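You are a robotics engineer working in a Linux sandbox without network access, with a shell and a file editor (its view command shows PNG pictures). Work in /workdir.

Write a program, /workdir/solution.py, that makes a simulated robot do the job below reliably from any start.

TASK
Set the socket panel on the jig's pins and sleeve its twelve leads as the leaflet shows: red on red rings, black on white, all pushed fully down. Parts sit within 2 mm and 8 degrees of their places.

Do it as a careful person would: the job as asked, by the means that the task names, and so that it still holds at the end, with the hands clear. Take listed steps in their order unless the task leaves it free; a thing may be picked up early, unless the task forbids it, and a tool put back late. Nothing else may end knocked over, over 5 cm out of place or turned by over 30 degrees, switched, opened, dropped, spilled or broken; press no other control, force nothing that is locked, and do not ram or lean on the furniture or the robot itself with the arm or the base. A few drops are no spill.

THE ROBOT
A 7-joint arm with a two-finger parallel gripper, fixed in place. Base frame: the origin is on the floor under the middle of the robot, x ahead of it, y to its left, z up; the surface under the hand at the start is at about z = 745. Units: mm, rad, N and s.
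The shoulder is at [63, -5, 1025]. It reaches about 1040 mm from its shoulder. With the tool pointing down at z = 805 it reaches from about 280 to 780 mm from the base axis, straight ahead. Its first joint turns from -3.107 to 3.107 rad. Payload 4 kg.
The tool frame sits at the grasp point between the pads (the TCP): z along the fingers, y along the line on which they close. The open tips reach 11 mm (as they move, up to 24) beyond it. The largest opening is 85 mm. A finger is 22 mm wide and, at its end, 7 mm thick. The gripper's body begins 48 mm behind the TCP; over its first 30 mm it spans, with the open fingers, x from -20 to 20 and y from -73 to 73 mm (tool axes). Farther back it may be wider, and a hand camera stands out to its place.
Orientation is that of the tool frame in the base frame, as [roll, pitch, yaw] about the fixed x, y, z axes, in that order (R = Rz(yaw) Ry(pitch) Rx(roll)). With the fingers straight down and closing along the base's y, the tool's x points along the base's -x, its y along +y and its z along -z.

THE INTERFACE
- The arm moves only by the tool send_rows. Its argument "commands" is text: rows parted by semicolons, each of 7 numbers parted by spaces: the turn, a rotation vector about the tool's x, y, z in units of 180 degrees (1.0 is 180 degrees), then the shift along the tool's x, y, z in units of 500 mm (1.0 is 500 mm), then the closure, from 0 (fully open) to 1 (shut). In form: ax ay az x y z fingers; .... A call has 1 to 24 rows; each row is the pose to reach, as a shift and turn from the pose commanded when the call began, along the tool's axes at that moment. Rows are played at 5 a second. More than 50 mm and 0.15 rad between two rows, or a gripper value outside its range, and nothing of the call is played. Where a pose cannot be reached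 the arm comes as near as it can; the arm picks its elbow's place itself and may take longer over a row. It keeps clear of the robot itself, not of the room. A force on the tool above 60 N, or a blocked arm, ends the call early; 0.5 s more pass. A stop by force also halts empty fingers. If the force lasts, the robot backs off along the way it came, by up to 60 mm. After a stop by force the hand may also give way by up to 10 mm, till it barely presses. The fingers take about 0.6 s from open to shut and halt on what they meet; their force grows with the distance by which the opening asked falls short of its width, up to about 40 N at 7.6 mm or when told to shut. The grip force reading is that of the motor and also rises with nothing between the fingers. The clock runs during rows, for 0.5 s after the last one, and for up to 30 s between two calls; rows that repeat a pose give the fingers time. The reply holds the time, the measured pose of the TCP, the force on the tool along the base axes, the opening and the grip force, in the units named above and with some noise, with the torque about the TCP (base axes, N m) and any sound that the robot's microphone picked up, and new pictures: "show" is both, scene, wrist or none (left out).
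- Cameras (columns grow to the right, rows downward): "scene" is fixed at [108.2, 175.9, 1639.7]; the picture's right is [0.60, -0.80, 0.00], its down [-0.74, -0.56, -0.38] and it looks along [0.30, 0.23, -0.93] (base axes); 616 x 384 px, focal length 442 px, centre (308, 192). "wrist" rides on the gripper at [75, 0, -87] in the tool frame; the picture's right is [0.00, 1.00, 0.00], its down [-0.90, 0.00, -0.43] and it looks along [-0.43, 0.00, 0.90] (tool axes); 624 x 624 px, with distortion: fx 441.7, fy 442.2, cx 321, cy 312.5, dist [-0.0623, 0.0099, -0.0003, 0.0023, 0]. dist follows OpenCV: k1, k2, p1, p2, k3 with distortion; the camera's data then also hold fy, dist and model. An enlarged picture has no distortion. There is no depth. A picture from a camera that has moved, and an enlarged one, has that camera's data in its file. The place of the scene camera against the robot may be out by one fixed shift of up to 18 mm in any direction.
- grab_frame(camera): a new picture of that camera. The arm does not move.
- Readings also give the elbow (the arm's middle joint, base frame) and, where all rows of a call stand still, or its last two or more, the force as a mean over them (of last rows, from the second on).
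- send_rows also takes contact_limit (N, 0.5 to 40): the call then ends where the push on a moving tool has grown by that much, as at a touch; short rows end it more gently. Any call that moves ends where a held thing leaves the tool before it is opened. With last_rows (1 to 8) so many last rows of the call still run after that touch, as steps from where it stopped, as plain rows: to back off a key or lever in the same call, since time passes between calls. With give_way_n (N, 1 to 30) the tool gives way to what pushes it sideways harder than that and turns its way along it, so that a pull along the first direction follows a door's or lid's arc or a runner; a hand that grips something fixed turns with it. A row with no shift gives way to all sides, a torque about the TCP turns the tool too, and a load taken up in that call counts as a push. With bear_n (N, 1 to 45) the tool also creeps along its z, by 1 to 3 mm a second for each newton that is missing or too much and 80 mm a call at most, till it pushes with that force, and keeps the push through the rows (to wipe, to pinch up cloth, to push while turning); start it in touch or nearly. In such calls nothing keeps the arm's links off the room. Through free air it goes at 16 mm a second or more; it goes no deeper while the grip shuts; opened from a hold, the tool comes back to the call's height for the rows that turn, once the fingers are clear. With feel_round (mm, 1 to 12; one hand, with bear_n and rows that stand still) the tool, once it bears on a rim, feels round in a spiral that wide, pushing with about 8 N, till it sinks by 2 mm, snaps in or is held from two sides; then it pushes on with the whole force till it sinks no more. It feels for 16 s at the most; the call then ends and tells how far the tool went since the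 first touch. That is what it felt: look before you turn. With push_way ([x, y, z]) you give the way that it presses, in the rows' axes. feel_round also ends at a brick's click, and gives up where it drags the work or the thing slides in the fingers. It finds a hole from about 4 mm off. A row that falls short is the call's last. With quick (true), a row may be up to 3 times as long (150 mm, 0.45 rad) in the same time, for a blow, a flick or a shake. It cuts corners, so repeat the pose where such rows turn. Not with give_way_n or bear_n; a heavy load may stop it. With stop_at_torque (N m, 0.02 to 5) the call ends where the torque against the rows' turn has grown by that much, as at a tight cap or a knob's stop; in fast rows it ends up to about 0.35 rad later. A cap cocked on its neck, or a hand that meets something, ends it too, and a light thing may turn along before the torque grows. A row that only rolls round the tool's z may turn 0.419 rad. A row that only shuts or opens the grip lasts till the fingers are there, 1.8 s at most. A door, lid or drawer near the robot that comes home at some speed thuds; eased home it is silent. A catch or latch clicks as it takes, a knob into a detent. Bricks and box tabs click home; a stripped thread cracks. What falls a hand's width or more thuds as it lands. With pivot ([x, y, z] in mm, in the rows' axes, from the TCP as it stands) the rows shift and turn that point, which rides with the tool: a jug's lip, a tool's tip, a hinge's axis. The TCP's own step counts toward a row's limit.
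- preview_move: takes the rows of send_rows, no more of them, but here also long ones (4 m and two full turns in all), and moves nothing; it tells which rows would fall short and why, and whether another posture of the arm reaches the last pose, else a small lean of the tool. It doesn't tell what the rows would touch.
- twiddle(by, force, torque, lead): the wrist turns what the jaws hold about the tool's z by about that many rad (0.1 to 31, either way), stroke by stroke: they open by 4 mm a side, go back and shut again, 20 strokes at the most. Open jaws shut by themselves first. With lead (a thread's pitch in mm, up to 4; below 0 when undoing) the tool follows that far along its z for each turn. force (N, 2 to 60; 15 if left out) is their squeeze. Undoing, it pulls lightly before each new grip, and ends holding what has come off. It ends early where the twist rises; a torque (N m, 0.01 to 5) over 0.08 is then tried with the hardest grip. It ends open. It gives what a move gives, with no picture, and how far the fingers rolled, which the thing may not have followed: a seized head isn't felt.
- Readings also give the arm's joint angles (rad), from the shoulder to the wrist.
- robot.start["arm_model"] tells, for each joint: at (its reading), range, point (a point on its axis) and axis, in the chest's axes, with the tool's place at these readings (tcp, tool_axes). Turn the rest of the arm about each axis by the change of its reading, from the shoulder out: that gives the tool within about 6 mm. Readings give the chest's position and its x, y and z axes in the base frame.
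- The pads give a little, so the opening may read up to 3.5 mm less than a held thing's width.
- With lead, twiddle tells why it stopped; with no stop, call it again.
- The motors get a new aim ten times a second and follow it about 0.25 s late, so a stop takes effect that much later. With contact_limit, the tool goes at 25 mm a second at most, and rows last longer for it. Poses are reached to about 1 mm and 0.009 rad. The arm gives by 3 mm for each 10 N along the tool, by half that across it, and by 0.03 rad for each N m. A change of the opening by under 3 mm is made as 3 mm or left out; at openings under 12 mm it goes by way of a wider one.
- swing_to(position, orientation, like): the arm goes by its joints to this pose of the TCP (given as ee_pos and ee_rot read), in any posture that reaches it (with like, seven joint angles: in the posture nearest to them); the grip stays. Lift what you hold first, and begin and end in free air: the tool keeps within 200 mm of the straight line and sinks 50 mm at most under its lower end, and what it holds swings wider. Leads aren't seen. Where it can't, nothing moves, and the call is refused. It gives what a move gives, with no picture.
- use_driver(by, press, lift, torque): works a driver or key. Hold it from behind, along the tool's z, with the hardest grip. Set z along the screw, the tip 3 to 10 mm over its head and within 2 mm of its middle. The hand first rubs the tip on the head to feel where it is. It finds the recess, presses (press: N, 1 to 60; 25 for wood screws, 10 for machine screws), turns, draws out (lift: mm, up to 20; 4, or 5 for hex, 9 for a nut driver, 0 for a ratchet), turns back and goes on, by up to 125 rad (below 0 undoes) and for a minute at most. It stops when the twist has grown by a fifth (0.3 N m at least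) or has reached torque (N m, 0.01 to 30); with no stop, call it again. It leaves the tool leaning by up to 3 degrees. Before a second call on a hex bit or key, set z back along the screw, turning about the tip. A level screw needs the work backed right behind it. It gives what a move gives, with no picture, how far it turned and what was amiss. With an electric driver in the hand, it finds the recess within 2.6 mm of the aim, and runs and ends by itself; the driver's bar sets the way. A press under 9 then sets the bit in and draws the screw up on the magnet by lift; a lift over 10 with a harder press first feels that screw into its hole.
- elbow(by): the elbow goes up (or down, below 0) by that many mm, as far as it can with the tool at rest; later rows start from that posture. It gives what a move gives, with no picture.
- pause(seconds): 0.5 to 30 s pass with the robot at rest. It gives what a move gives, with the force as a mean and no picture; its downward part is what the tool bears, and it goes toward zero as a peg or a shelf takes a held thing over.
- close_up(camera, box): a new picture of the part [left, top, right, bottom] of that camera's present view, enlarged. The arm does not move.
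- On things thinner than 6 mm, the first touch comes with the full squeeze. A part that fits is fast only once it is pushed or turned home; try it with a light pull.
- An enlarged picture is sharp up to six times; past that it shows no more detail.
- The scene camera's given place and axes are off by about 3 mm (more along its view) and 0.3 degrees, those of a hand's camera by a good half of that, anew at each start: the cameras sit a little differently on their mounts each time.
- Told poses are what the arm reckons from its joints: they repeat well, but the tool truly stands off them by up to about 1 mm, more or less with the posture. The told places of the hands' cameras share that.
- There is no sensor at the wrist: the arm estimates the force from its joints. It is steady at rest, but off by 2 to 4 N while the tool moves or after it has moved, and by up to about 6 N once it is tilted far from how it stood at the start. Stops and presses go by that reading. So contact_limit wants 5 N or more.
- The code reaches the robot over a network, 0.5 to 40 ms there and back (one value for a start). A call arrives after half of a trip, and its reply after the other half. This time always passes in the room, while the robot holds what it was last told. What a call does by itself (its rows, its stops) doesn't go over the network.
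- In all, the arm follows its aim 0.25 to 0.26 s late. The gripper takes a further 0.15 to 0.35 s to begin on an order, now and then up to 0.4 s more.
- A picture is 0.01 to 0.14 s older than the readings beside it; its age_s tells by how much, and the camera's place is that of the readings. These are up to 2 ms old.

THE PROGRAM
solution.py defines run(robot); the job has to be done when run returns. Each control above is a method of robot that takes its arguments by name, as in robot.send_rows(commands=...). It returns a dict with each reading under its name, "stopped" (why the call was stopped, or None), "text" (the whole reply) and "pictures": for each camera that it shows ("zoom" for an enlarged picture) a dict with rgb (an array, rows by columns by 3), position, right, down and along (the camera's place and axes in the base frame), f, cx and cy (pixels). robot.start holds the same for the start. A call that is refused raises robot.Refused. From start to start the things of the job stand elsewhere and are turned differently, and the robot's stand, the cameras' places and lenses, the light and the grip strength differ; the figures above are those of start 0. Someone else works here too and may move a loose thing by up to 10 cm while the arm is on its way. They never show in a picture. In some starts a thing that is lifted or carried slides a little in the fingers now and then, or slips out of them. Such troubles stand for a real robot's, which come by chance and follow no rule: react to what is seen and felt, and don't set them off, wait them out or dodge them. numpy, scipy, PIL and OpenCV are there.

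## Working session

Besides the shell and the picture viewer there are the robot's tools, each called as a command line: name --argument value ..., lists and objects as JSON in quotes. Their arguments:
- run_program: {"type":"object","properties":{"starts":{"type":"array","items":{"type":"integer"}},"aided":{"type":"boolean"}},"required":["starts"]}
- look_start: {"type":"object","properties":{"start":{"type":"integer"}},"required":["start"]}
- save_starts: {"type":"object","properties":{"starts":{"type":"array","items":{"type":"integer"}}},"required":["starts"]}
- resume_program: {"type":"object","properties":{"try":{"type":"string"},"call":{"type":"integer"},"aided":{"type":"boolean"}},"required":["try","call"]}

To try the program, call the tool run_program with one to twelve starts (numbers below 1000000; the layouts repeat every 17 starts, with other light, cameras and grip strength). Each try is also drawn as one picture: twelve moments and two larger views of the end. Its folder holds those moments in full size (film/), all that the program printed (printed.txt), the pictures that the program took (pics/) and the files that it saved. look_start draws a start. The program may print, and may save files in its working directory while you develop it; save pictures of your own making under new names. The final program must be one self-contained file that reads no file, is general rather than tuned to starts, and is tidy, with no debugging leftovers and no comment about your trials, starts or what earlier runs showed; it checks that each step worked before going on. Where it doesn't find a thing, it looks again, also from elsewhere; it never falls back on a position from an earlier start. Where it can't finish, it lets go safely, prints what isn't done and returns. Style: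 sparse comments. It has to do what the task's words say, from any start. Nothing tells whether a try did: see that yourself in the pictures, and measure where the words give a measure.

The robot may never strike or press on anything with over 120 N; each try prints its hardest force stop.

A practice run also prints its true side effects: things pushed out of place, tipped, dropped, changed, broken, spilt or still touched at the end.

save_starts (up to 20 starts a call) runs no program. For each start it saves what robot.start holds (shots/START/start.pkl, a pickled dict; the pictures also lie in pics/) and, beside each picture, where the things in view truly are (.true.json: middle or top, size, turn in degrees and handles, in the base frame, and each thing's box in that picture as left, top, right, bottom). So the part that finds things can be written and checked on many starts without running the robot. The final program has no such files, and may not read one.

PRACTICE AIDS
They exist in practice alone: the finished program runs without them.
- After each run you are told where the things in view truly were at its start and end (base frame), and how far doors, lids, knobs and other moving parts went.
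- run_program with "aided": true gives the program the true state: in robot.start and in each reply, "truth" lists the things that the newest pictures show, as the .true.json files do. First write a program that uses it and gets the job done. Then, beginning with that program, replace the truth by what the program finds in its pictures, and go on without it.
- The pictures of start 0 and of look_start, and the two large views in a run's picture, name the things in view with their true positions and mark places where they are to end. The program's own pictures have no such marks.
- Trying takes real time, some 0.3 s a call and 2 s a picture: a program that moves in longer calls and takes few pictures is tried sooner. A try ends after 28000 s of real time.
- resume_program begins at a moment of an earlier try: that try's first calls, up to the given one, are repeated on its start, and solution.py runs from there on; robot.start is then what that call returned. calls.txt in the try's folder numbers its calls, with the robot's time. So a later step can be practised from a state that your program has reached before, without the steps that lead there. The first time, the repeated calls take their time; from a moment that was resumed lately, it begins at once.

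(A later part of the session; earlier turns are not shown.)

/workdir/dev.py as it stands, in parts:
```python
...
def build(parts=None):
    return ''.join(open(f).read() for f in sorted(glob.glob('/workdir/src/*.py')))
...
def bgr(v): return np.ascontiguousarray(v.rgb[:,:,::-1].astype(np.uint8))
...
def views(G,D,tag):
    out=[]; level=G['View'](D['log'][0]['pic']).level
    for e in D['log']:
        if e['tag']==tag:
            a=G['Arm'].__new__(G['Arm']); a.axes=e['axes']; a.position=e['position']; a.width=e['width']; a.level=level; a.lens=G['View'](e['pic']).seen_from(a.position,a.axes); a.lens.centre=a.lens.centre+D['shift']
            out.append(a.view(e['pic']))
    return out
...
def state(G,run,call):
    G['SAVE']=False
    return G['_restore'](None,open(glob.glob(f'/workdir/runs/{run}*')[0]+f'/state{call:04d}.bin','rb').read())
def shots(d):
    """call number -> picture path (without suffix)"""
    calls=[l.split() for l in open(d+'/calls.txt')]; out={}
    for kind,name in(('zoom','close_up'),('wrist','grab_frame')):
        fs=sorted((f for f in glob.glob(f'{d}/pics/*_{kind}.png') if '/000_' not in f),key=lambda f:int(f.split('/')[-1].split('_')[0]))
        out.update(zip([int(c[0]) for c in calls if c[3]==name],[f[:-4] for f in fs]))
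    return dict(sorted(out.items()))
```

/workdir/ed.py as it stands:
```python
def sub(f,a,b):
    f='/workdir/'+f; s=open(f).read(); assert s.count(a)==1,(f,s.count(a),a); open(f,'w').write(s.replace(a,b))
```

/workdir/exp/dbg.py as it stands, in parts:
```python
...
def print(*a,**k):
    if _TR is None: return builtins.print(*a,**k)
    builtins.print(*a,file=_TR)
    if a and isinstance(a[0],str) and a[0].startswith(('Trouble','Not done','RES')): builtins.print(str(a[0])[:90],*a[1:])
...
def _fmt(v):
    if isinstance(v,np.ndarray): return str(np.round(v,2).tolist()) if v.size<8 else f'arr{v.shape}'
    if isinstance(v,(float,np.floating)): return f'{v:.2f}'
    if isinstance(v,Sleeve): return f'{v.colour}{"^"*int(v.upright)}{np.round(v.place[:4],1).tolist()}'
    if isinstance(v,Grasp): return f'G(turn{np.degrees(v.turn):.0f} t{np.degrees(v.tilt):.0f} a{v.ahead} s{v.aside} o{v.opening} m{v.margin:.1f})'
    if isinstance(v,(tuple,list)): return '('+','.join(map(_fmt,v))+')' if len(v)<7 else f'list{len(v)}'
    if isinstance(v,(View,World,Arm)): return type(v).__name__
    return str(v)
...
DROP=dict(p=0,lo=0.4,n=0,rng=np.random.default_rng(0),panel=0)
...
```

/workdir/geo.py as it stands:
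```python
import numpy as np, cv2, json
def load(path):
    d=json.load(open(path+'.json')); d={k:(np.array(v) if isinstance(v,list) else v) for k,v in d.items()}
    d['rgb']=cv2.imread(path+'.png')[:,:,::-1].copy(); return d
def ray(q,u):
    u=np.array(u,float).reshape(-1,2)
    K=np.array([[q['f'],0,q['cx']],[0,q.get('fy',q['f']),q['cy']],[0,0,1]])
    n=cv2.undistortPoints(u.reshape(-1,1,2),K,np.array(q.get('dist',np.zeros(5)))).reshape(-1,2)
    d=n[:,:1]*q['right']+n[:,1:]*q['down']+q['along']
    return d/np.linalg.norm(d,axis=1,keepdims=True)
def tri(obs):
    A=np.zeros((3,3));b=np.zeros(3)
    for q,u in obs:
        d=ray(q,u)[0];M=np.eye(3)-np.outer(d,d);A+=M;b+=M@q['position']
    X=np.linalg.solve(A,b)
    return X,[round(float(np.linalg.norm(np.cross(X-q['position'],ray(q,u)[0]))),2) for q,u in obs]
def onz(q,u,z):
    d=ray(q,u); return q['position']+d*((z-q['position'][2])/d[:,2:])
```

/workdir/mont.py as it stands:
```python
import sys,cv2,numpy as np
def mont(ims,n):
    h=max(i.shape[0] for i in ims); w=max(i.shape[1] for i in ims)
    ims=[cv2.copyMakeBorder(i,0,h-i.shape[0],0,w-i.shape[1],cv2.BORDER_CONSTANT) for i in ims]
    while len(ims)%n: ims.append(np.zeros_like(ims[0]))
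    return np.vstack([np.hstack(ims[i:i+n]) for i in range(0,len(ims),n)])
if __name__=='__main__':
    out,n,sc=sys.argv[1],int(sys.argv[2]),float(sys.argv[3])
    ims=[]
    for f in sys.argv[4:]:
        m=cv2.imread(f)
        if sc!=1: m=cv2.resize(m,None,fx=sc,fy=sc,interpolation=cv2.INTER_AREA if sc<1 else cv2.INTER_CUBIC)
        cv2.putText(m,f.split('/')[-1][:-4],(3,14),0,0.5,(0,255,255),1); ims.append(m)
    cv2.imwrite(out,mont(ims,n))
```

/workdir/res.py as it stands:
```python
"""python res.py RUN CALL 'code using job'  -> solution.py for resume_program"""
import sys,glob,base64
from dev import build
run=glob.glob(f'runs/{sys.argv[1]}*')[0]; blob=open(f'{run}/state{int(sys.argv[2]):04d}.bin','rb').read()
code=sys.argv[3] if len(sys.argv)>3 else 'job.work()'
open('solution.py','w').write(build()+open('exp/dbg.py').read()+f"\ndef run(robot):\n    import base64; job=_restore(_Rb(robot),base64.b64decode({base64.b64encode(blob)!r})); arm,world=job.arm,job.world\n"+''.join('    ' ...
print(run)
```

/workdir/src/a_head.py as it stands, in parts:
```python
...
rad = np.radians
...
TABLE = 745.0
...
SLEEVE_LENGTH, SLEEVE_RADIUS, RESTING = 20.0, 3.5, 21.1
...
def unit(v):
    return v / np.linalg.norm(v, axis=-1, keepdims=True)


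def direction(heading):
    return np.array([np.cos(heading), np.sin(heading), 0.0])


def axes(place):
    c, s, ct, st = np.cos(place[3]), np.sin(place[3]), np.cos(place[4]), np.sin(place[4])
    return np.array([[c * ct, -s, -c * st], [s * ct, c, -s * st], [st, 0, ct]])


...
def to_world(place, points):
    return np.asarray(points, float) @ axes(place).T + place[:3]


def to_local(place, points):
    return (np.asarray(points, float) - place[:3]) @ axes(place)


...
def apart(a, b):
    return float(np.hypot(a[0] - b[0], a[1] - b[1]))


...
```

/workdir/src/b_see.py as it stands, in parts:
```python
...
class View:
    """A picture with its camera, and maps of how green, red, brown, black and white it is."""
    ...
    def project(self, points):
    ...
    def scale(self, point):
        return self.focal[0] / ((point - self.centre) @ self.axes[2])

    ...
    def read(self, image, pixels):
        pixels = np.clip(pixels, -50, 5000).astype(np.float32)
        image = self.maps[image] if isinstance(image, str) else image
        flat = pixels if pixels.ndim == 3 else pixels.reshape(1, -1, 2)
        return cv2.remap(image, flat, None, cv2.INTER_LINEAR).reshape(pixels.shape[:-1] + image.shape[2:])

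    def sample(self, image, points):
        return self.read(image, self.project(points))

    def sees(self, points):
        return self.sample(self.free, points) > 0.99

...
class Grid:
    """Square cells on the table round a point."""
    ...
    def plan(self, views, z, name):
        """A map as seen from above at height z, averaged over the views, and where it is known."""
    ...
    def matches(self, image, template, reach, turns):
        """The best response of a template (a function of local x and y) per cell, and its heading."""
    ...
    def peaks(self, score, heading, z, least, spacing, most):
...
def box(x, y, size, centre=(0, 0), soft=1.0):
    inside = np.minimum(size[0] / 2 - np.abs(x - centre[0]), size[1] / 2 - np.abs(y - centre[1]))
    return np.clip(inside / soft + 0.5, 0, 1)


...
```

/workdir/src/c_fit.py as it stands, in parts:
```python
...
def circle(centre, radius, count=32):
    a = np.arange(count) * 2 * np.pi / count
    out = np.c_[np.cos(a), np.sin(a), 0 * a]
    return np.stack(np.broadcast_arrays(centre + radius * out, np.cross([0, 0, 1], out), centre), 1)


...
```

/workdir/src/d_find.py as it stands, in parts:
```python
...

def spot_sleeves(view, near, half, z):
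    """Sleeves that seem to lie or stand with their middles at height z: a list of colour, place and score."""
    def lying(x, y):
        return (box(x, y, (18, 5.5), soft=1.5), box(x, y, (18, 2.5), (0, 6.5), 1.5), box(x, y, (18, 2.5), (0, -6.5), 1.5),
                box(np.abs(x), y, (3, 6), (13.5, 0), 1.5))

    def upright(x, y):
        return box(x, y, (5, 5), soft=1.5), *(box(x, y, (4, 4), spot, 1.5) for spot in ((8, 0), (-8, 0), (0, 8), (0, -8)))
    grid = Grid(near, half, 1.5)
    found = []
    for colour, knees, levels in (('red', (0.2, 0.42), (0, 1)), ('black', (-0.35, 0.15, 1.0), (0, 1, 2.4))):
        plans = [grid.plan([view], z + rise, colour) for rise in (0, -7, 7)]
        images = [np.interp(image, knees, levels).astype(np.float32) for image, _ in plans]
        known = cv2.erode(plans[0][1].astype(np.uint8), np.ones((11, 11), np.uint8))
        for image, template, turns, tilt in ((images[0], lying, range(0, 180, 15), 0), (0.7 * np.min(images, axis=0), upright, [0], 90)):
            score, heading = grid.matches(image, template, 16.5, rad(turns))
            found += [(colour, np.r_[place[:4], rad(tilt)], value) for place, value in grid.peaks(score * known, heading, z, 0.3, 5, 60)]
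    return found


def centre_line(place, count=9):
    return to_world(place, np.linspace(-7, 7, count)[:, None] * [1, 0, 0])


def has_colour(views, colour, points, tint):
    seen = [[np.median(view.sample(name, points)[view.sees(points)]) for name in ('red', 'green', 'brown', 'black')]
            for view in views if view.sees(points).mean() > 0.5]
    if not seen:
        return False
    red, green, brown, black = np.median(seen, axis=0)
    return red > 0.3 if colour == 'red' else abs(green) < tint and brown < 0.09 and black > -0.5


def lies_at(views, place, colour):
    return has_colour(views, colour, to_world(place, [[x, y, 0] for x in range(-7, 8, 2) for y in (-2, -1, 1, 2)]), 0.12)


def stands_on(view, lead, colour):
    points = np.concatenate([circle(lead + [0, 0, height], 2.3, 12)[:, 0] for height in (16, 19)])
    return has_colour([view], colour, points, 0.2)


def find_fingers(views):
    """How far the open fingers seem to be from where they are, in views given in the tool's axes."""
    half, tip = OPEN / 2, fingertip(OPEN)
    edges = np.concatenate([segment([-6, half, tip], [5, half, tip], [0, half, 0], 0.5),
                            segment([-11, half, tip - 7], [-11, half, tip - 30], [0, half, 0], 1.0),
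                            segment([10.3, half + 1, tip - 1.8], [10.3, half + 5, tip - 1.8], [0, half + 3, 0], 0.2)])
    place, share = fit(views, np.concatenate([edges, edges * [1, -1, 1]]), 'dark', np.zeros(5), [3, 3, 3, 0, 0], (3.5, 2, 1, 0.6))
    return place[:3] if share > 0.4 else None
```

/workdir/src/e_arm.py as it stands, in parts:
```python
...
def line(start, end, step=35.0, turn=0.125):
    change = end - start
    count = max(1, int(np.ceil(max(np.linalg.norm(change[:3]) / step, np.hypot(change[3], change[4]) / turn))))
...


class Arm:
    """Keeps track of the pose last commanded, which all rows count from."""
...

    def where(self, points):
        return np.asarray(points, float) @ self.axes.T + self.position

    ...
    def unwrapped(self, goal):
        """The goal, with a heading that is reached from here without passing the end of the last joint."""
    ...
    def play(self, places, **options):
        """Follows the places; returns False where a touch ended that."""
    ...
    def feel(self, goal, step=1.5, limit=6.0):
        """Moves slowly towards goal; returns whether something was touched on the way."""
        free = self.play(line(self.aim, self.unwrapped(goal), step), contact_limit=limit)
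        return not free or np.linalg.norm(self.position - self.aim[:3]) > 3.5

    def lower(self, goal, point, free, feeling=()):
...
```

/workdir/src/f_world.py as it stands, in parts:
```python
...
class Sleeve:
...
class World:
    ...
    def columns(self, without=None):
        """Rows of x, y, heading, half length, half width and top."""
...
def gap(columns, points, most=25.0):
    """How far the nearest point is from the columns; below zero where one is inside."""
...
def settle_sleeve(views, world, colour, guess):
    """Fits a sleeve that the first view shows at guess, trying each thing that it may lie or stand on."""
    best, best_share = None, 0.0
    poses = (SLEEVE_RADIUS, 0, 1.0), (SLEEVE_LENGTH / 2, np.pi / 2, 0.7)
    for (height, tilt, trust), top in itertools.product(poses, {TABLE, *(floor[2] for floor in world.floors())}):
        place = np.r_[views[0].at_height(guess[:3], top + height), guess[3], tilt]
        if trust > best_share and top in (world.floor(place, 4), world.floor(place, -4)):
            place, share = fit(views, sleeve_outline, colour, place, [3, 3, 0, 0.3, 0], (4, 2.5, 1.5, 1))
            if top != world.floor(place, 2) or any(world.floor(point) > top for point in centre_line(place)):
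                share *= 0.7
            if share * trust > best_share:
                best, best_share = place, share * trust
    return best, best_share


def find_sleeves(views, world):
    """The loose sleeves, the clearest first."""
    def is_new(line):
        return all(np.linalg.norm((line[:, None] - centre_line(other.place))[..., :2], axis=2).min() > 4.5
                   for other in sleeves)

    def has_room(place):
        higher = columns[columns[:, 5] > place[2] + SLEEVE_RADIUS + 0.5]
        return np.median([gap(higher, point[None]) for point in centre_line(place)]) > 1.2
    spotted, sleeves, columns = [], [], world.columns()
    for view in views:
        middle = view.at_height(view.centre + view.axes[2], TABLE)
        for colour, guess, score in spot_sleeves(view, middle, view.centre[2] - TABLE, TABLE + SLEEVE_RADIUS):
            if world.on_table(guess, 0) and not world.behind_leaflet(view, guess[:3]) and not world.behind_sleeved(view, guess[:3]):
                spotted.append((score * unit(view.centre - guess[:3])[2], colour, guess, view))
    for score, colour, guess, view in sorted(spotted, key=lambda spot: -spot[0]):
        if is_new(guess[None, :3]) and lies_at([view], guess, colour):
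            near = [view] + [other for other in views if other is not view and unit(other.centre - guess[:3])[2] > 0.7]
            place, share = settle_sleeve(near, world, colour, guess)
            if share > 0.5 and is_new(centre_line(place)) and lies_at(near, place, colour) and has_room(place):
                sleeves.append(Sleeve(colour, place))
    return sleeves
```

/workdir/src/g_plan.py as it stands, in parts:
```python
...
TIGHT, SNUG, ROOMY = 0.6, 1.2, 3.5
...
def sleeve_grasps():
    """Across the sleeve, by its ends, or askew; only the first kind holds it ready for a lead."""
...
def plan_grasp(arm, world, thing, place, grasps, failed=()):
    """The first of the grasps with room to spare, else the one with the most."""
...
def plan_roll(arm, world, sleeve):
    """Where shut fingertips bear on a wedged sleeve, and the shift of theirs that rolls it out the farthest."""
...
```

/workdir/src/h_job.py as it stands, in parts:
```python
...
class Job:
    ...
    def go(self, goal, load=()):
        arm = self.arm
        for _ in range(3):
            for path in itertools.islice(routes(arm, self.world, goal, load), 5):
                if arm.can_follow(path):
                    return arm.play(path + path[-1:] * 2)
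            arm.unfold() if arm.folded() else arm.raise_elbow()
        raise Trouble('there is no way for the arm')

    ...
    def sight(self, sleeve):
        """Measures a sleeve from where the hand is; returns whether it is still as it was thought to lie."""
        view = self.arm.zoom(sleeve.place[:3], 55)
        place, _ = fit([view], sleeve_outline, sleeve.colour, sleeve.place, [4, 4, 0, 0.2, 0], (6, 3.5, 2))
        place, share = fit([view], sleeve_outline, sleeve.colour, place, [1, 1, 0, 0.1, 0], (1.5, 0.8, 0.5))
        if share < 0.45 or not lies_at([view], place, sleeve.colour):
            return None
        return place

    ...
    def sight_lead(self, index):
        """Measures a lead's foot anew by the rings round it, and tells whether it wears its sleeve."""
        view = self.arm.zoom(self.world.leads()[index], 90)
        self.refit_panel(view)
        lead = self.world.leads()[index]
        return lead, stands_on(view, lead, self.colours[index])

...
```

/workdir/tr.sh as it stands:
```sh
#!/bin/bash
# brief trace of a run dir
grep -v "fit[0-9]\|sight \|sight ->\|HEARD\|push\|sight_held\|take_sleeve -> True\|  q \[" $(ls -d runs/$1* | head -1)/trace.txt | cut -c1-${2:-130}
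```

View /workdir/runs/038_start210/film.png

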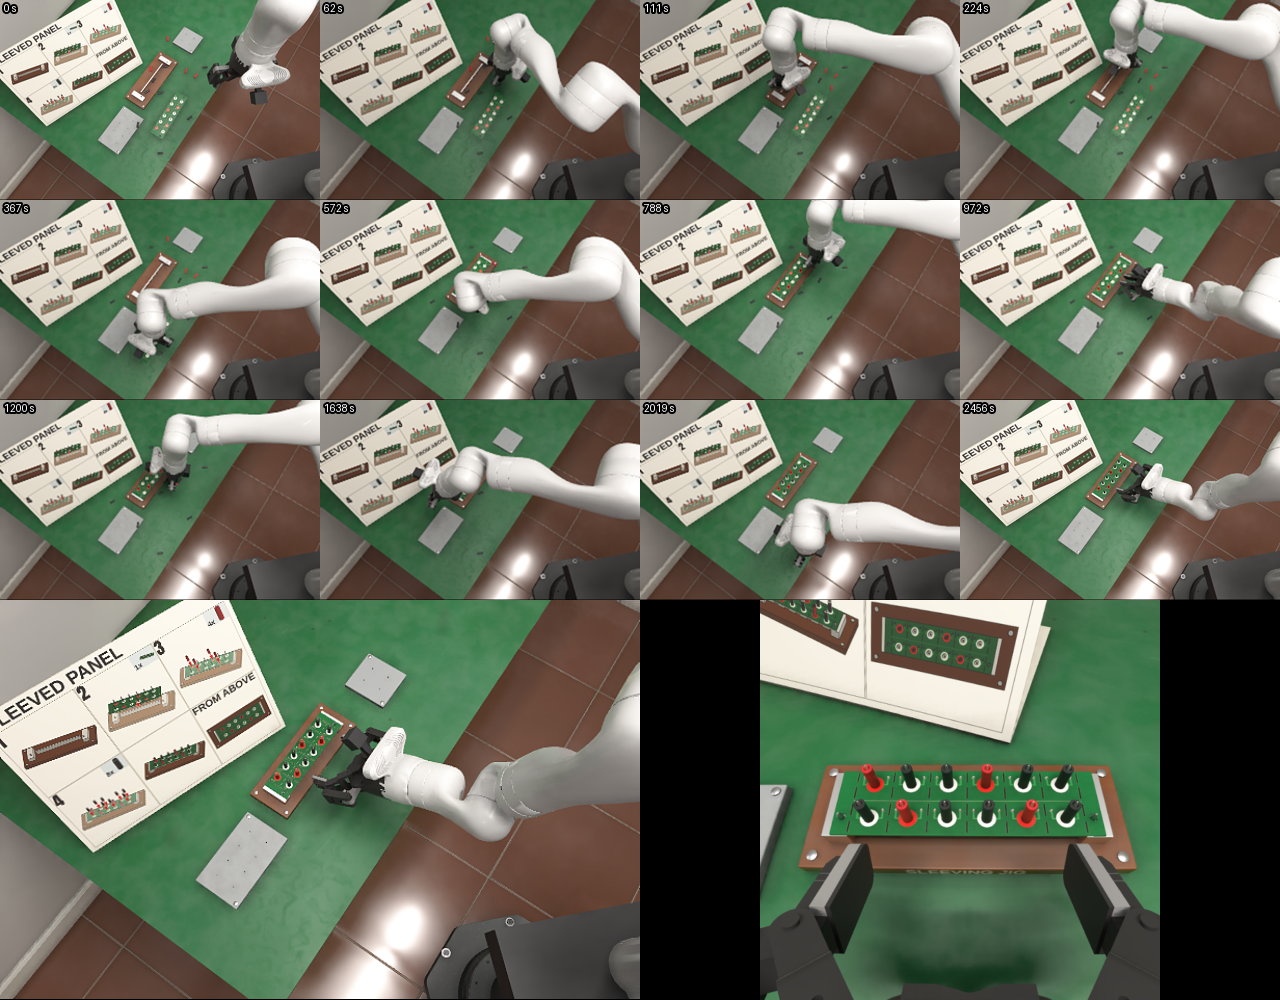

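```bash
cd /workdir
grep -n "#910\]" runs/038_start210/trace.txt | head -2; sed -n 908,921p runs/038_start210/calls.txt; python res.py 038_start210 910 "
_p=Arm.play
def pl(self,places,**k):
    r=_p(self,places,**k); builtins.print(len(places),k.get('contact_limit'),r,(self.position-self.aim[:3]).round(1),round(self.position[2],1),self.reply['force'],str(self.reply['stopped'])[:110]); return r
Arm.play=pl
s=min(world.sleeves,key=lambda s:apart(s.place,(255,503)))
job.take_sleeve(*job.choose([s],True))"
```

```text
353:[1496s #910] take_sleeve black[254.9, 502.7, 748.5, 1.5] G(turn0 t-30 a6.5 s0 o16.0 m4.5)
908 1494.9 s send_rows
909 1496.0 s send_rows
910 1496.0 s close_up
911 1496.4 s preview_move
912 1499.9 s send_rows
913 1501.4 s send_rows
914 1501.4 s close_up
915 1504.1 s send_rows
916 1505.4 s send_rows
917 1507.1 s send_rows
918 1507.8 s send_rows
919 1509.5 s send_rows
920 1509.5 s preview_move
921 1512.2 s send_rows
runs/038_start210
```

resume_program --try "038_start210" --call 910

```text
start 210: the program crashed; ended at 1515 s after 7 calls; force stops 0; side effects: none; picture: runs/039_start210/film.png
truly, at the start (base frame, mm): twelve-up socket panel middle [384.0, 446.0, 763.0], turned -42.0 degrees; long black sleeve middle [256.0, 503.0, 749.0], turned -6.0 degrees; long black sleeve middle [474.0, 460.0, 749.0], turned -170.0 degrees; long black sleeve middle [547.0, 273.0, 749.0], turned 174.0 degrees; long black sleeve middle [360.0, 375.0, 749.0], turned 25.0 degrees; long black sleeve middle [483.0, 508.0, 761.0], turned -59.0 degrees; long black sleeve middle [367.0, 563.0, 759.0], turned 70.0 degrees; long black sleeve middle [523.0, 476.0, 761.0], turned 90.0 degrees; long black sleeve middle [570.0, 425.0, 760.0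], turned 171.0 degrees; long red sleeve middle [518.0, 315.0, 749.0], turned -141.0 degrees; long red sleeve middle [545.0, 348.0, 749.0], turned 62.0 degrees; long red sleeve middle [695.0, 390.0, 749.0], turned -97.0 degrees; long red sleeve middle [572.0, 480.0, 761.0], turned -110.0 degrees
truly, at the end (base frame, mm): twelve-up socket panel middle [531.0, 482.0, 779.0], turned -45.0 degrees; long black sleeve middle [256.0, 503.0, 749.0], turned -6.0 degrees; long black sleeve middle [474.0, 460.0, 749.0], turned -170.0 degrees; long black sleeve middle [547.0, 273.0, 749.0], turned 174.0 degrees; long black sleeve middle [360.0, 375.0, 749.0], turned 25.0 degrees; long black sleeve middle [472.0, 641.0, 748.0], turned -155.0 degrees; long black sleeve middle [367.0, 563.0, 759.0], turned 70.0 degrees; long black sleeve middle [511.0, 381.0, 748.0], turned -132.0 degrees; long black sleeve middle [671.0, 463.0, 748.0], turned -9.0 degrees; long red sleeve middle [526.0, 399.0, 748.0], turned -84.0 degrees; long red sleeve middle [575.0, 388.0, 760.0], turned -44.0 degrees; long red sleeve middle [452.0, 402.0, 748.0], turned 43.0 degrees; leaflet middle [602.0, 736.0, 878.0], turned -64.0 degrees
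15 None True [  7.8 -36.7 136.2] 968.0 [1.6, -0.5, -0.9] None
3 None True [  7.8 -36.8 136.2] 968.0 [1.6, -0.5, -0.9] None
10 15 True [  6.9 -17.8 141.1] 936.9 [1.2, 0.6, 0.6] None
Traceback (most recent call last):
  File "solution.py", line 1668, in run
    job.take_sleeve(*job.choose([s],True))
    ~~~~~~~~~~~~~~~^^^^^^^^^^^^^^^^^^^^^^^
  File "solution.py", line 1586, in g
    try: r=f(self,*a,**k)
           ~^^^^^^^^^^^^^
  File "solution.py", line 1133, in take_sleeve
    height, touched = arm.lower(grasp.hand(place), TIP, (24, 16), (8, 3, -7))
                      ~~~~~~~~~^^^^^^^^^^^^^^^^^^^^^^^^^^^^^^^^^^^^^^^^^^^^^^
  File "solution.py", line 1597, in _l
    r=_lower(self,goal,point,*a); e=self.where(point)-tool_point(goal,point)
  File "solution.py", line 600, in lower
    touched = not self.play(line(self.aim, self.unwrapped(wanted + bias), 5) + [wanted + bias] * 2, contact_limit=15)
                  ~~~~~~~~~^^^^^^^^^^^^^^^^^^^^^^^^^^^^^^^^^^^^^^^^^^^^^^^^^^^^^^^^^^^^^^^^^^^^^^^^^^^^^^^^^^^^^^^^^^
  File "solution.py", line 1665, in pl
    r=_p(self,places,**k); builtins.print(len(places),k.get('contact_limit'),r,(self.position-self.aim[:3]).round(1),round(self.position[2],1),self.reply['force'],str(self.reply['stopped'])[:110]); return r
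  File "solution.py", line 568, in play
    raise Trouble('the arm fell short' if short else f"the arm was stopped: {self.reply['stopped']}")
<run_path>.Trouble: the arm fell short
```

```bash
cd /workdir && cat > exp/pl.txt <<'EOF'
_p=Arm.play
def pl(self,places,**k):
    r=_p(self,places,**k); builtins.print(len(places),k.get('contact_limit'),r,(self.position-self.aim[:3]).round(1),round(self.position[2],1),self.reply['force'],str(self.reply['stopped'])[:110]); return r
Arm.play=pl
EOF
python res.py 037_start210 217 "$(cat exp/pl.txt)
s=min(world.sleeves,key=lambda s:apart(s.place,(255,503)))
job.take_sleeve(*job.choose([s],True)); builtins.print(arm.joints)"
```

```text
runs/037_start210
```

resume_program --try "037_start210" --call 217

```text
start 210: the program ran to its end; ended at 410 s after 12 calls; force stops 0; side effects: sl sleeve is still touched; picture: runs/040_start210/film.png
truly, at the start (base frame, mm): twelve-up socket panel middle [384.0, 446.0, 763.0], turned -42.0 degrees; long black sleeve middle [256.0, 503.0, 749.0], turned -6.0 degrees; long black sleeve middle [474.0, 460.0, 749.0], turned -170.0 degrees; long black sleeve middle [547.0, 273.0, 749.0], turned 174.0 degrees; long black sleeve middle [360.0, 375.0, 749.0], turned 25.0 degrees; long black sleeve middle [483.0, 508.0, 761.0], turned -59.0 degrees; long black sleeve middle [367.0, 563.0, 759.0], turned 70.0 degrees; long black sleeve middle [523.0, 476.0, 761.0], turned 90.0 degrees; long black sleeve middle [570.0, 425.0, 760.0], turned 171.0 degrees; long red sleeve middle [518.0, 315.0, 749.0], turned -141.0 degrees; long red sleeve middle [545.0, 348.0, 749.0], turned 62.0 degrees; long red sleeve middle [695.0, 390.0, 749.0], turned -97.0 degrees; long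 red sleeve middle [572.0, 480.0, 761.0], turned -110.0 degrees
truly, at the end (base frame, mm): twelve-up socket panel middle [532.0, 482.0, 779.0], turned -45.0 degrees; long black sleeve middle [256.0, 502.0, 809.0], turned 178.0 degrees; long black sleeve middle [474.0, 460.0, 749.0], turned -170.0 degrees; long black sleeve middle [547.0, 273.0, 749.0], turned 174.0 degrees; long black sleeve middle [360.0, 375.0, 749.0], turned 25.0 degrees; long black sleeve middle [472.0, 641.0, 748.0], turned -155.0 degrees; long black sleeve middle [511.0, 380.0, 748.0], turned -132.0 degrees; long black sleeve middle [671.0, 463.0, 748.0], turned -9.0 degrees; long red sleeve middle [518.0, 315.0, 749.0], turned -141.0 degrees; long red sleeve middle [545.0, 348.0, 749.0], turned 62.0 degrees; long red sleeve middle [695.0, 390.0, 749.0], turned -97.0 degrees; long red sleeve middle [473.0, 343.0, 748.0], turned 75.0 degrees; leaflet middle [602.0, 736.0, 878.0], turned -64.0 degrees
16 None True [-1.1 -1.   1.8] 833.6 [0.0, 0.6, -0.6] None
3 None True [-1.  -1.   1.7] 833.5 [0.1, 0.6, -0.6] None
10 15 True [-1.2 -1.   1.6] 797.4 [1.8, 1.0, 0.1] None
4 15 True [-1.6 -1.2  1.4] 787.7 [0.4, -0.1, -0.5] None
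6 6.0 True [-1.7 -1.   1.4] 779.8 [1.3, -0.5, 0.1] None
4 6.0 True [-1.6 -1.5  1. ] 774.5 [1.5, -0.3, -1.5] None
7 6.0 False [-1.6 -1.4 -0.1] 771.5 [1.6, -1.6, -1.1] stopped in row 7: the force on the tool changed by as much as was asked; the commanded pose now lies on the ro
3 None True [-1.6 -1.5 -0.6] 771.6 [1.9, -1.1, -2.0] None
3 None True [-2.3 -1.3 -0.7] 771.5 [2.1, -1.2, -1.9] None
6 None True [-1.6 -1.6 -0.3] 831.9 [0.6, -0.3, -0.7] None
[ 1.22  1.21 -0.16  0.6   0.23  1.85  0.15]
```

```bash
cd /workdir && cat > t20.py <<'EOF'
from dev import *
exec(build()+open('exp/dbg.py').read()); P=builtins.print
for run in sys.argv[1:]:
    d=glob.glob(f'runs/{run}*')[0]
    sts=sorted(int(f[-8:-4]) for f in glob.glob(d+'/state*.bin'))
    for c in sts[::max(1,len(sts)//12)]:
        a=state(globals(),run,c).arm; P(c,(a.position-a.aim[:3]).round(1),np.degrees(Rotation.from_matrix(a.aim_axes.T@a.axes).as_rotvec()).round(1),end=' | ')
    P()
EOF
python t20.py 038_start210 037_start218 035_start43
```

```text
217 [-1.7 -0.7  0.4] [ 0.3 -0.   0.2] | 300 [-0.8 -0.6  0.5] [-0.1  0.5  0.1] | 369 [-0.4 -0.3  0. ] [-0.1  0.3  0.2] | 466 [-0.5  0.2 -0.5] [ 0.  -0.1 -0.1] | 533 [-1.7 -0.3  0. ] [ 0.   0.2 -0. ] | 601 [-1.2  0.2  0. ] [-0.3  0.  -0.1] | 680 [-1.   0.2 -0.3] [-0.4  0.4 -0.2] | 786 [-0.6  0.2 -0.1] [-0.4 -0.   0. ] | 923 [1.3 3.8 1.1] [-0.2  0.4  0.6] | 1052 [2.4 1.8 0.2] [-0.3 -0.2  0.5] | 1199 [ 2.   3.1 -0.2] [-0.1  0.3  0.4] | 1349 [1.7 2.6 0.3] [0.  0.3 0.4] | 1469 [ 1.5  2.1 -0.5] [ 0.4 -0.1  0.1] | 
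0 [0. 0. 0.] [0. 0. 0.] | 41 [-0.4 -0.5 -0.4] [ 0.2 -0.   0.2] | 99 [ 0.1 -0.5  0.1] [ 0.1 -0.2 -0. ] | 143 [ 0.4 -0.7  0. ] [-0.   0.2 -0.3] | 201 [ 0.4  0.7 -0.8] [-0.2 -0.3 -0.3] | 259 [0.3 0.3 0.2] [-0.1 -0.1 -0.2] | 318 [ 0.1  0.3 -1.1] [ 0. -0. -0.] | 378 [-1.3 -0.5  0.3] [-0.2 -0.3  0.1] | 442 [-0.9 -1.1  0.6] [-0.  -0.1 -0.1] | 503 [-0.2 -0.7 -0.3] [ 0.1 -0.2  0.1] | 560 [-0.2 -2.2  0.3] [0.2 0.  0.6] | 619 [ 0.1 -2.6  0.1] [0.5 0.1 0.1] | 
0 [0. 0. 0.] [0. 0. 0.] | 32 [0.4 0.  0.1] [ 0.   0.2 -0.1] | 58 [0.3 0.3 0.2] [-0.   0.1 -0.2] | 95 [-0.1  0.4 -0. ] [ 0.1 -0.  -0.1] | 142 [ 0.6  1.2 -0.3] [-0.  -0.1 -0.2] | 193 [-0.2  1.  -0.5] [-0.1  0.2 -0. ] | 235 [ 0.2  0.8 -0.1] [-0.   0.1  0.2] | 282 [-0.1  0.9 -0.5] [ 0.1 -0.2  0.1] | 334 [-0.6  1.2  0.2] [ 0.3 -0.  -0. ] | 385 [-1.1  1.9 -0.2] [-0.2 -0.1  0.5] | 429 [-0.8  0.7  0.3] [ 0.1  0.  -0.2] | 466 [-0.9  1.  -0.3] [-0.4 -0.1  0. ] | 512 [-1.8  1.7 -0.2] [0.3 0.  0.1] | 556 [-0.6  2.6 -0.5] [ 0.3 -0.  -0. ] | 599 [-0.2  2.  -0.5] [0.3 0.2 0. ] | 
```

```bash
cd /workdir && python - <<'EOF'
from ed import sub
f='src/e_arm.py'
sub(f,"""        free = self.play(line(self.aim, self.unwrapped(goal), step), contact_limit=limit)
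        return not free or np.linalg.norm(self.position - self.aim[:3]) > 3.5
""","""        error = self.position - self.aim[:3]
        free = self.play(line(self.aim, self.unwrapped(goal), step), contact_limit=limit)
        return not free or (self.position - self.aim[:3] - error)[2] > 3
""")
sub(f,'''"""Moves slowly towards goal; returns''','''"""Moves slowly down to goal; returns''')
sub(f,"""    def where(self, points):""","""    def mend_aim(self):
        \"\"\"In free air, draws the kept pose towards the readings; it drifts a little with each stop.\"\"\"
        drift = Rotation.from_matrix(self.aim_axes.T @ self.axes).as_rotvec()
        self.aim_axes = self.aim_axes @ Rotation.from_rotvec(0.3 * drift).as_matrix()
        self.aim = self.aim + 0.3 * np.r_[self.position - self.aim[:3], 0, 0]

    def where(self, points):""")
sub('src/h_job.py',"""        arm = self.arm
        for _ in range(3):
            for path in""","""        arm = self.arm
        arm.mend_aim()
        for _ in range(3):
            for path in""")
EOF
cat > t21.py <<'EOF'
# how often a sleeve lying on the seated panel can be taken
from dev import *
exec(build()+open('exp/dbg.py').read()); P=builtins.print
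job=state(globals(),'037_start210',217); w=job.world; arm=job.arm; w.sleeves=[]
rng=np.random.default_rng(1); res=[]; t=time.time()
while len(res)<40:
    w.sleeved=set(rng.choice(12,rng.integers(0,12),replace=False).tolist()); w.sleeves=[]
    p=np.r_[to_world(w.panel,[rng.uniform(-85,85),rng.uniform(-22,22),3.5]),rng.uniform(0,np.pi),0]
    c=w.columns(); hi=c[c[:,5]>p[2]]
    if gap(hi,centre_line(p))<3.5: continue
    s=Sleeve('black',p); w.sleeves=[s]
    g=plan_grasp(arm,w,s,p,sleeve_grasps()); r=(g is None or g.margin<SNUG) and plan_roll(arm,w,s)
    res.append((g is not None,bool(r)))
    if g is None or g.margin<SNUG: P(to_local(w.panel,p[:3])[:2].round(),round(np.degrees(p[3]-w.panel[3])%180),len(w.sleeved),_fmt(g),bool(r))
P(np.mean(res,axis=0),(time.time()-t)/40)
EOF
python t21.py
```

```text
[2. 0.] 0 8 None False
[23. -5.] 175 9 None False
[46.  1.] 72 7 None False
[58. -5.] 40 3 G(turn225 t0 a4.5 s-1.3 o24.6 m0.9) False
[52.  6.] 110 5 None False
[30.  3.] 73 10 None False
[-79.  -3.] 168 3 None True
[-4.  2.] 83 8 None True
[-55.  -1.] 113 5 None False
[-50.   3.] 5 1 None False
[0.78 0.05] 0.5660981178283692
```

```bash
cd /workdir && grep -n -B3 -A12 "left the tool" runs/037_start208/trace.txt | grep "^[0-9]*.\[" | cut -c1-100 | head; grep "^\[" runs/037_start208/trace.txt | sed -n 14,30p | cut -c1-100; ls runs/037_start208/state0[12]* | tr '\n' ' ' | sed 's/runs.037_start208.state//g'
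```

```text
28-[91s #54] mount 1 red
31-[93s #56] stand_clear
32-[96s #58] check_leads
36-[100s #62] survey
37-[109s #71] take_sleeve red[370.2, 372.9, 748.5, 2.3] G(turn0 t-30 a6.5 s0 o16.0 m4.5)
[152s #96] inspect [409.12, 552.81, 748.5, 2.5, 0.0]
[161s #101] take_sleeve red[409.2, 554.4, 748.5, 2.5] G(turn0 t-30 a6.5 s0 o12.5 m2.7)
[183s #114] mount 4 red
[199s #126] take_sleeve red[456.0, 523.3, 748.5, 1.9] G(turn0 t0 a0 s0 o16.0 m4.5)
[217s #138] lay_down
[228s #145] take_sleeve red[384.5, 367.3, 748.5, 1.9] G(turn0 t-30 a6.5 s0 o16.0 m4.5)
[243s #156] mount 6 red
[260s #168] search red
[345s #222] stand_clear
[347s #223] check_leads
[353s #227] survey
[362s #236] search red
[445s #288] stand_clear
[447s #289] check_leads
[453s #293] survey
[462s #302] search red
[547s #354] stand_clear
0101.bin 0114.bin 0126.bin 0138.bin 0145.bin 0156.bin 0168.bin 0222.bin 0223.bin 0227.bin 0236.bin 0288.bin 0289.bin 0293.bin 
```

```bash
cd /workdir && python res.py 037_start208 168 "
job.fetch('red'); job.mount(9,'red'); print('RES',world.sleeved)
for spot,top in ((to_world(world.jig,[40,-120,0]),TABLE),(to_world(world.plates[0][0],[0,0,0]),PLATE_TOP)):
    job.fetch('black')
    h=hand_at(np.r_[spot[:2],top+3.2],MOUTH,arm.azimuth(spot)+1.1,MOUNT_TILT)
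    job.go(h+UP*40); arm.lower(h,MOUTH,(10,),(-4,)); arm.rise(0.4); job.let_go(20); arm.rise(60)
    job.survey(); print('RES survey',[_fmt(s) for s in world.sleeves if apart(s.place,spot)<30])
    for d in ((0,0),(45,0),(0,-70),(110,0)):
        job.inspect(spot+to_world(world.jig*[0,0,0,1,0],[*d,0])); print('RES',d,[_fmt(s) for s in world.sleeves if apart(s.place,spot)<30])
    job.inspect(spot)
    near=[s for s in world.sleeves if apart(s.place,spot)<30]
    if near: job.handle(near,True); job.inspect(world.sleeves[-1].place); print('RES end',[_fmt(s) for s in world.sleeves])
"
```

```text
runs/037_start208
```

resume_program --try "037_start208" --call 168

```text
start 208: the program crashed; ended at 517 s after 147 calls; force stops 0; side effects: none; picture: runs/041_start208/film.png
truly, at the start (base frame, mm): twelve-up socket panel middle [450.0, 243.0, 763.0], turned -46.0 degrees; long black sleeve middle [109.0, 552.0, 749.0], turned 39.0 degrees; long black sleeve middle [243.0, 736.0, 749.0], turned 6.0 degrees; long black sleeve middle [191.0, 658.0, 748.0], turned -18.0 degrees; long black sleeve middle [348.0, 404.0, 749.0], turned 174.0 degrees; long black sleeve middle [175.0, 688.0, 749.0], turned -51.0 degrees; long black sleeve middle [149.0, 559.0, 749.0], turned -8.0 degrees; long black sleeve middle [239.0, 547.0, 759.0], turned -98.0 degrees; long black sleeve middle [379.0, 608.0, 749.0], turned 110.0 degrees; long red sleeve middle [372.0, 373.0, 749.0], turned 45.0 degrees; long red sleeve middle [457.0, 523.0, 749.0], turned 21.0 degrees; long red sleeve middle [411.0, 554.0, 748.0], turned -126.0 degrees; long red sleeve middle [487.0, 122.0, 749.0], turned -27.0 degrees; probe block middle [843.0, 1.0, 760.0], turned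 -39.0 degrees
truly, at the end (base frame, mm): 
RES {1, 4, 6, 9}
RES survey []
RES (0, 0) []
RES (45, 0) []
RES (0, -70) []
RES (110, 0) []
Traceback (most recent call last):
  File "solution.py", line 1675, in run
    job.go(h+UP*40); arm.lower(h,MOUTH,(10,),(-4,)); arm.rise(0.4); job.let_go(20); arm.rise(60)
    ~~~~~~^^^^^^^^^
  File "solution.py", line 1618, in _g
    _go(self,goal,load); q=self.arm.posture(goal)[0]
    ~~~^^^^^^^^^^^^^^^^
  File "solution.py", line 1035, in go
    return arm.play(path + path[-1:] * 2)
           ~~~~~~~~^^^^^^^^^^^^^^^^^^^^^^
  File "solution.py", line 574, in play
    raise Trouble('the arm fell short' if short else f"the arm was stopped: {self.reply['stopped']}")
<run_path>.Trouble: the arm was stopped: stopped in row 12: the held thing left the tool; the commanded pose is now the measured one
```

```bash
cd /workdir && ./tr.sh 041_start208 140 | head -40; cat > t22.py <<'EOF'
from dev import *
exec(build()+open('exp/dbg.py').read()); P=builtins.print
d='runs/041_start208'; job=state(globals(),'041_start208',168); w=job.world; out=[]
p=to_world(w.jig,[40,-120,0]); p[2]=755
fs=sorted(glob.glob(d+'/pics/*_wrist.png'))[-8:]
for f in fs:
    v=View(load(f[:-4]),job.arm.level); u=v.project(p)
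    if v.scale(p)>0 and 40<u.min() and u.max()<584:
        im=cv2.resize(bgr(v)[int(u[1])-40:int(u[1])+40,int(u[0])-40:int(u[0])+40],None,fx=3,fy=3,interpolation=cv2.INTER_CUBIC)
        cv2.putText(im,f'{f[-13:-10]} {np.degrees(np.arccos(unit(v.centre-p)[2])):.0f}',(3,16),0,.6,(0,255,255),1); out.append(im)
cv2.imwrite('v/a.png',mont(out[:10],5))
EOF
python t22.py
```

```text
[0s #168] search red
 [0s #168] survey
 [273s #179] inspect [392.77, 479.23, 770.0]
 [285s #182] inspect [456.21, 415.39, 770.0]
 [288s #185] inspect [325.19, 348.62, 770.0]
 [291s #188] inspect [240.86, 518.59, 770.0]
 [295s #191] inspect [494.63, 263.24, 770.0]
 [300s #194] inspect [460.58, 199.67, 755.0, 1.05, 1.57]
[303s #197] take_sleeve red^[460.8, 199.9, 755.0, -0.0] G(turn0 t0 a0 s0 o16.0 m4.5)
 lower -> h -0.65 True off -0.05 0.19 w 15.6
[322s #209] lay_down
 lower -> h -0.85 True off 0.46 0.06 w 7.2
[336s #216] take_sleeve red[384.5, 367.3, 748.5, -0.0] G(turn180 t-30 a6.5 s0 o16.0 m4.5)
 [345s #220] inspect [384.49, 367.31, 748.5, -0.0, 0.0]
  take_sleeve -> False w 85.2
[354s #225] take_sleeve red[378.3, 372.3, 748.5, -0.1] G(turn180 t-30 a6.5 s0 o16.0 m4.5)
 lower -> h -0.37 True off 0.25 -0.42 w 15.6
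[378s #238] mount 9 red
 lower -> h -8.37 False off -0.20 0.05 w 6.7
RES {1, 4, 6, 9}
[396s #251] take_sleeve black[242.0, 735.5, 748.5, 1.7] G(turn180 t-30 a6.5 s0 o16.0 m4.5)
 lower -> h -0.34 True off -0.47 0.17 w 16.1
lower -> h 0.21 True off -0.11 0.02 w 7.2
[442s #273] survey
RES survey []
[456s #284] inspect [367.57, 334.35, 770.0]
RES (0, 0) []
[467s #287] inspect [399.29, 302.43, 770.0]
RES (45, 0) []
[470s #290] inspect [317.92, 285.01, 770.0]
RES (0, -70) []
[476s #293] inspect [445.11, 256.33, 770.0]
RES (110, 0) []
[481s #296] inspect [367.57, 334.35, 770.0]
[484s #299] take_sleeve black[377.5, 607.7, 748.5, 0.3] G(turn180 t-30 a6.5 s0 o16.0 m4.5)
 lower -> h 0.07 True off 0.13 -0.25 w 16.3
   STOP send_rows stopped in row 12: the held thing left the tool; the commanded pose is now the measured one
```

View /workdir/v/a.png

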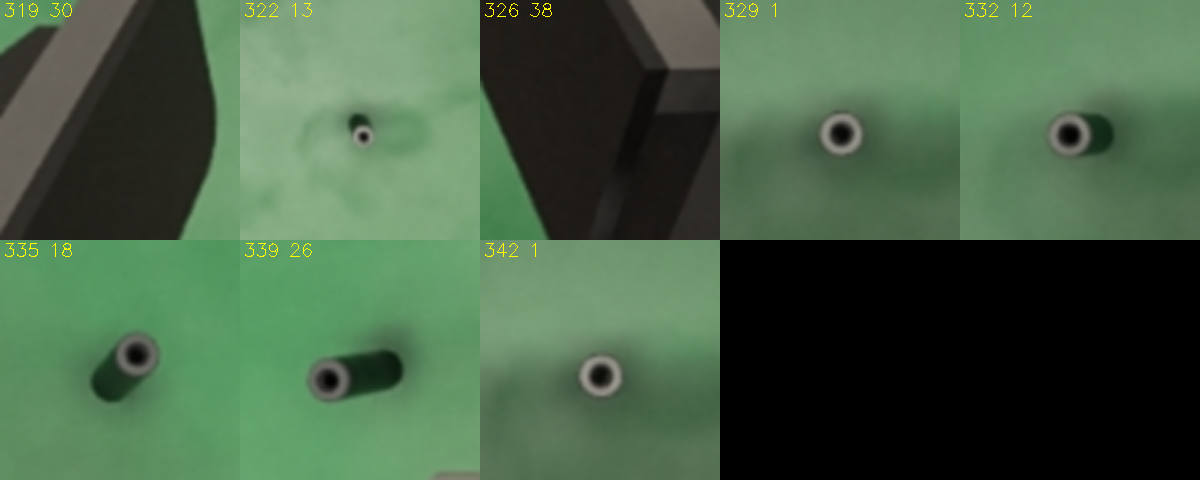

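```bash
cd /workdir && python - <<'EOF'
from ed import sub
f='src/d_find.py'
a=open(f).read(); i=a.index('def spot_sleeves'); j=a.index('def find_fingers')
sub(f,a[i:j],'''def spot_sleeves(view, near, half, z):
    """Sleeves that seem to lie at height z: a list of colour, place and score."""
    def template(x, y):
        return (box(x, y, (18, 5.5), soft=1.5), box(x, y, (18, 2.5), (0, 6.5), 1.5), box(x, y, (18, 2.5), (0, -6.5), 1.5),
                box(np.abs(x), y, (3, 6), (13.5, 0), 1.5))
    grid = Grid(near, half, 1.5)
    found = []
    for colour, knees, levels in (('red', (0.2, 0.42), (0, 1)), ('black', (-0.35, 0.15, 1.0), (0, 1, 2.4))):
        image, known = grid.plan([view], z, colour)
        score, heading = grid.matches(np.interp(image, knees, levels).astype(np.float32), template, 16.5, rad(np.arange(0, 180, 15)))
        score[cv2.erode(known.astype(np.uint8), np.ones((11, 11), np.uint8)) == 0] = 0
        found += [(colour, place, value) for place, value in grid.peaks(score, heading, z, 0.3, 5, 60)]
    return found


def spot_upright(view, near, half, z):
    """Sleeves that seem to stand on end with their tops at height z, told by the dark bore: as spot_sleeves."""
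    def template(x, y):
        return box(x, y, (1.6, 1.6)), *(box(x, y, (1.4, 1.4), 2.7 * direction(a)) for a in np.arange(6) * np.pi / 3)
    grid = Grid(near, half, 0.9)
    (dark, known), (green, _) = grid.plan([view], z, 'dark'), grid.plan([view], z, 'green')
    score, heading = grid.matches(-np.log(0.05 - dark), template, 4.5, [0])
    score[(cv2.erode(known.astype(np.uint8), np.ones((9, 9), np.uint8)) == 0) | (cv2.blur(green, (5, 5)) > 0.1)] = 0
    found = []
    for top, value in grid.peaks(score, heading, z, 0.3, 5, 30):
        colour = 'red' if np.median(view.sample('red', circle(top[:3], 2.5)[:, 0])) > 0.17 else 'black'
        found.append((colour, top + [0, 0, -SLEEVE_LENGTH / 2, 0, np.pi / 2], 0.4 * value))
    return found


def centre_line(place, count=9):
    return to_world(place, np.linspace(-7, 7, count)[:, None] * [1, 0, 0])


def lies_at(views, place, colour):
    points = to_world(place, [[x, y, 0] for x in range(-7, 8, 2) for y in (-2, -1, 1, 2)])
    seen = [[np.median(view.sample(name, points)[view.sees(points)]) for name in ('red', 'green', 'brown', 'black')]
            for view in views if view.sees(points).mean() > 0.5]
    if not seen:
        return False
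    red, green, brown, black = np.median(seen, axis=0)
    return red > 0.3 if colour == 'red' else abs(green) < 0.12 and brown < 0.09 and black > -0.5


def stands_at(view, foot, colour):
    """The top of an upright black sleeve may shine grey, and its side mirrors what it stands on."""
    points = np.concatenate([circle(foot + [0, 0, height], 2.3, 12)[:, 0] for height in (15, 18, 20)])
    red, green, brown, black, dark = (view.sample(name, points) for name in ('red', 'green', 'brown', 'black', 'dark'))
    like = red > 0.2 if colour == 'red' else (red < 0.2) & ((dark > -0.55) | (green < 0.15) & (brown < 0.09) & (black > -0.55))
    return bool(like.mean() > 0.6)


def shows_sleeve(views, place, colour):
    if place[4] < 1:
        return lies_at(views, place, colour)
    return stands_at(views[0], place[:3] - [0, 0, SLEEVE_LENGTH / 2], colour)


''')
f='src/f_world.py'
sub(f,"""        for colour, guess, score in spot_sleeves(view, middle, view.centre[2] - TABLE, TABLE + SLEEVE_RADIUS):
""","""        half = view.centre[2] - TABLE
        for colour, guess, score in (spot_sleeves(view, middle, half, TABLE + SLEEVE_RADIUS)
                                     + spot_upright(view, middle, half, TABLE + SLEEVE_LENGTH)):
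""")
sub(f,"and lies_at([view], guess, colour):","and shows_sleeve([view], guess, colour):")
sub(f,"and lies_at(near, place, colour) and","and shows_sleeve(near, place, colour) and")
f='src/h_job.py'
sub(f,"not lies_at([view], place, sleeve.colour)","not shows_sleeve([view], place, sleeve.colour)")
s=open(f).read().replace('stands_on(','stands_at('); open(f,'w').write(s)
EOF
cat > t22.py <<'EOF'
from dev import *
exec(build()+open('exp/dbg.py').read()); P=builtins.print
d='runs/041_start208'; job=state(globals(),'041_start208',168); w=job.world; out=[]
for p,fs in ((np.r_[to_world(w.jig,[40,-120,0])[:2],755],sorted(glob.glob(d+'/pics/*_wrist.png'))[-8:]),(np.array([461,199,755.]),[f+'.png' for c,f in shots('runs/037_start208').items() if c in(219,222,236,239,257)])):
  for f in fs:
    v=View(load(f[:-4]),job.arm.level); u=v.project(p)
    if v.scale(p)>0 and 40<u.min() and u.max()<584:
        sp=[(col,round(s,2),shows_sleeve([v],g,col),round(settle_sleeve([v],w,col,g)[1],2)) for col,g,s in spot_upright(v,p,40,765) if apart(g,p)<15]
        P(f[-13:-10],f'{np.degrees(np.arccos(unit(v.centre-p)[2])):.0f}',sp,[_fmt(s) for s in find_sleeves([v],w) if apart(s.place,p)<20])
EOF
python t22.py
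```

```text
319 30 [] []
322 13 [('black', 0.31, True, 0.64)] ['black^[366.0, 333.3, 755.0, 0.0]']
326 38 [] []
329 1 [('black', 0.55, True, 0.32)] []
332 12 [('black', 0.59, True, 0.37)] []
335 18 [('black', 0.5, True, 0.69)] ['black^[367.6, 333.1, 755.0, 0.0]']
339 26 [('black', 0.45, True, 0.62)] ['black^[365.4, 334.1, 755.0, 0.0]']
342 1 [('black', 0.48, True, 0.3)] []
254 24 [('red', 0.13, True, 0.7)] ['red^[462.7, 197.7, 755.0, 0.3]']
257 1 [('red', 0.28, True, 0.7)] ['red^[459.9, 198.6, 755.0, -0.0]']
272 18 [] []
276 18 [] []
295 18 [('red', 0.26, True, 0.67)] ['red^[459.6, 198.0, 755.0, 1.3]']
```

```bash
cd /workdir && python - <<'EOF'
from ed import sub
f='src/f_world.py'
sub(f,"""    poses = (SLEEVE_RADIUS, 0, 1.0), (SLEEVE_LENGTH / 2, np.pi / 2, 0.7)
""","""    bore_seen = guess[4] > 1
    poses = (SLEEVE_RADIUS, 0, 1.0), (SLEEVE_LENGTH / 2, np.pi / 2, 1.4 if bore_seen else 0.7)
""")
EOF
python t22.py
cat > t23.py <<'EOF'
# false uprights over stored wrist pictures
from dev import *
exec(build()+open('exp/dbg.py').read()); P=builtins.print
for run in sys.argv[1:]:
    d=glob.glob(f'runs/{run}*')[0]; sts=sorted(int(f[-8:-4]) for f in glob.glob(d+'/state*.bin')); n=0; out=[]
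    for c,f in list(shots(d).items())[:26]:
        if 'wrist' not in f: continue
        nx=[s for s in sts if s>=c]
        if not nx: continue
        job=state(globals(),run,nx[0]); w=job.world
        if w.grid is None: continue
        q=load(f); v=View(q,job.arm.level)
        if v.axes[2][2]>-0.9 or v.centre[2]<950: continue
        v.free[380:]=0; v.free[330:,:215]=0; v.free[330:,430:]=0
        n+=1
        for s in find_sleeves([v],w):
            if s.upright:
                u=v.project(s.place[:3]); im=cv2.resize(cv2.getRectSubPix(bgr(v),(50,50),(float(u[0]),float(u[1]))),None,fx=3,fy=3,interpolation=cv2.INTER_CUBIC)
                cv2.imwrite(f'/tmp/fp_{run}_{c}_{len(out)}.png',im); out.append((c,s.colour,to_local(w.jig,s.place[:3]).round().tolist()))
    P(run,n,out)
EOF
rm -f /tmp/fp_*; (python t23.py 035_start0 035_start1 035_start3 035_start43 037_start211 & python t23.py 037_start218 037_start217 037_start215 037_start208 038_start210; wait) | cut -c1-400
```

```text
319 30 [] []
322 13 [('black', 0.31, True, 1.28)] ['black^[366.0, 333.3, 755.0, 0.0]']
326 38 [] []
329 1 [('black', 0.55, True, 0.35)] []
332 12 [('black', 0.59, True, 0.6)] ['black^[367.3, 332.2, 755.0, 0.0]']
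335 18 [('black', 0.5, True, 1.38)] ['black^[367.6, 333.1, 755.0, 0.0]']
339 26 [('black', 0.45, True, 1.24)] ['black^[365.4, 334.1, 755.0, 0.0]']
342 1 [('black', 0.48, True, 0.57)] []
254 24 [('red', 0.13, True, 1.4)] ['red^[462.7, 197.7, 755.0, 0.3]']
257 1 [('red', 0.28, True, 1.4)] ['red^[459.9, 198.6, 755.0, -0.0]']
272 18 [] []
276 18 [] []
295 18 [('red', 0.26, True, 1.33)] ['red^[459.6, 198.0, 755.0, 1.3]']
035_start0 7 []
035_start1 12 [(49, 'black', [-45.0, 5.0, -3.0])]
035_start3 6 []
035_start43 10 [(9, 'black', [33.0, -7.0, -3.0]), (9, 'black', [11.0, 40.0, -3.0])]
037_start211 8 [(29, 'black', [120.0, 17.0, -15.0])]
037_start218 13 []
037_start217 23 []
037_start215 13 [(95, 'red', [8.0, 16.0, 13.0])]
037_start208 10 []
038_start210 13 []
```

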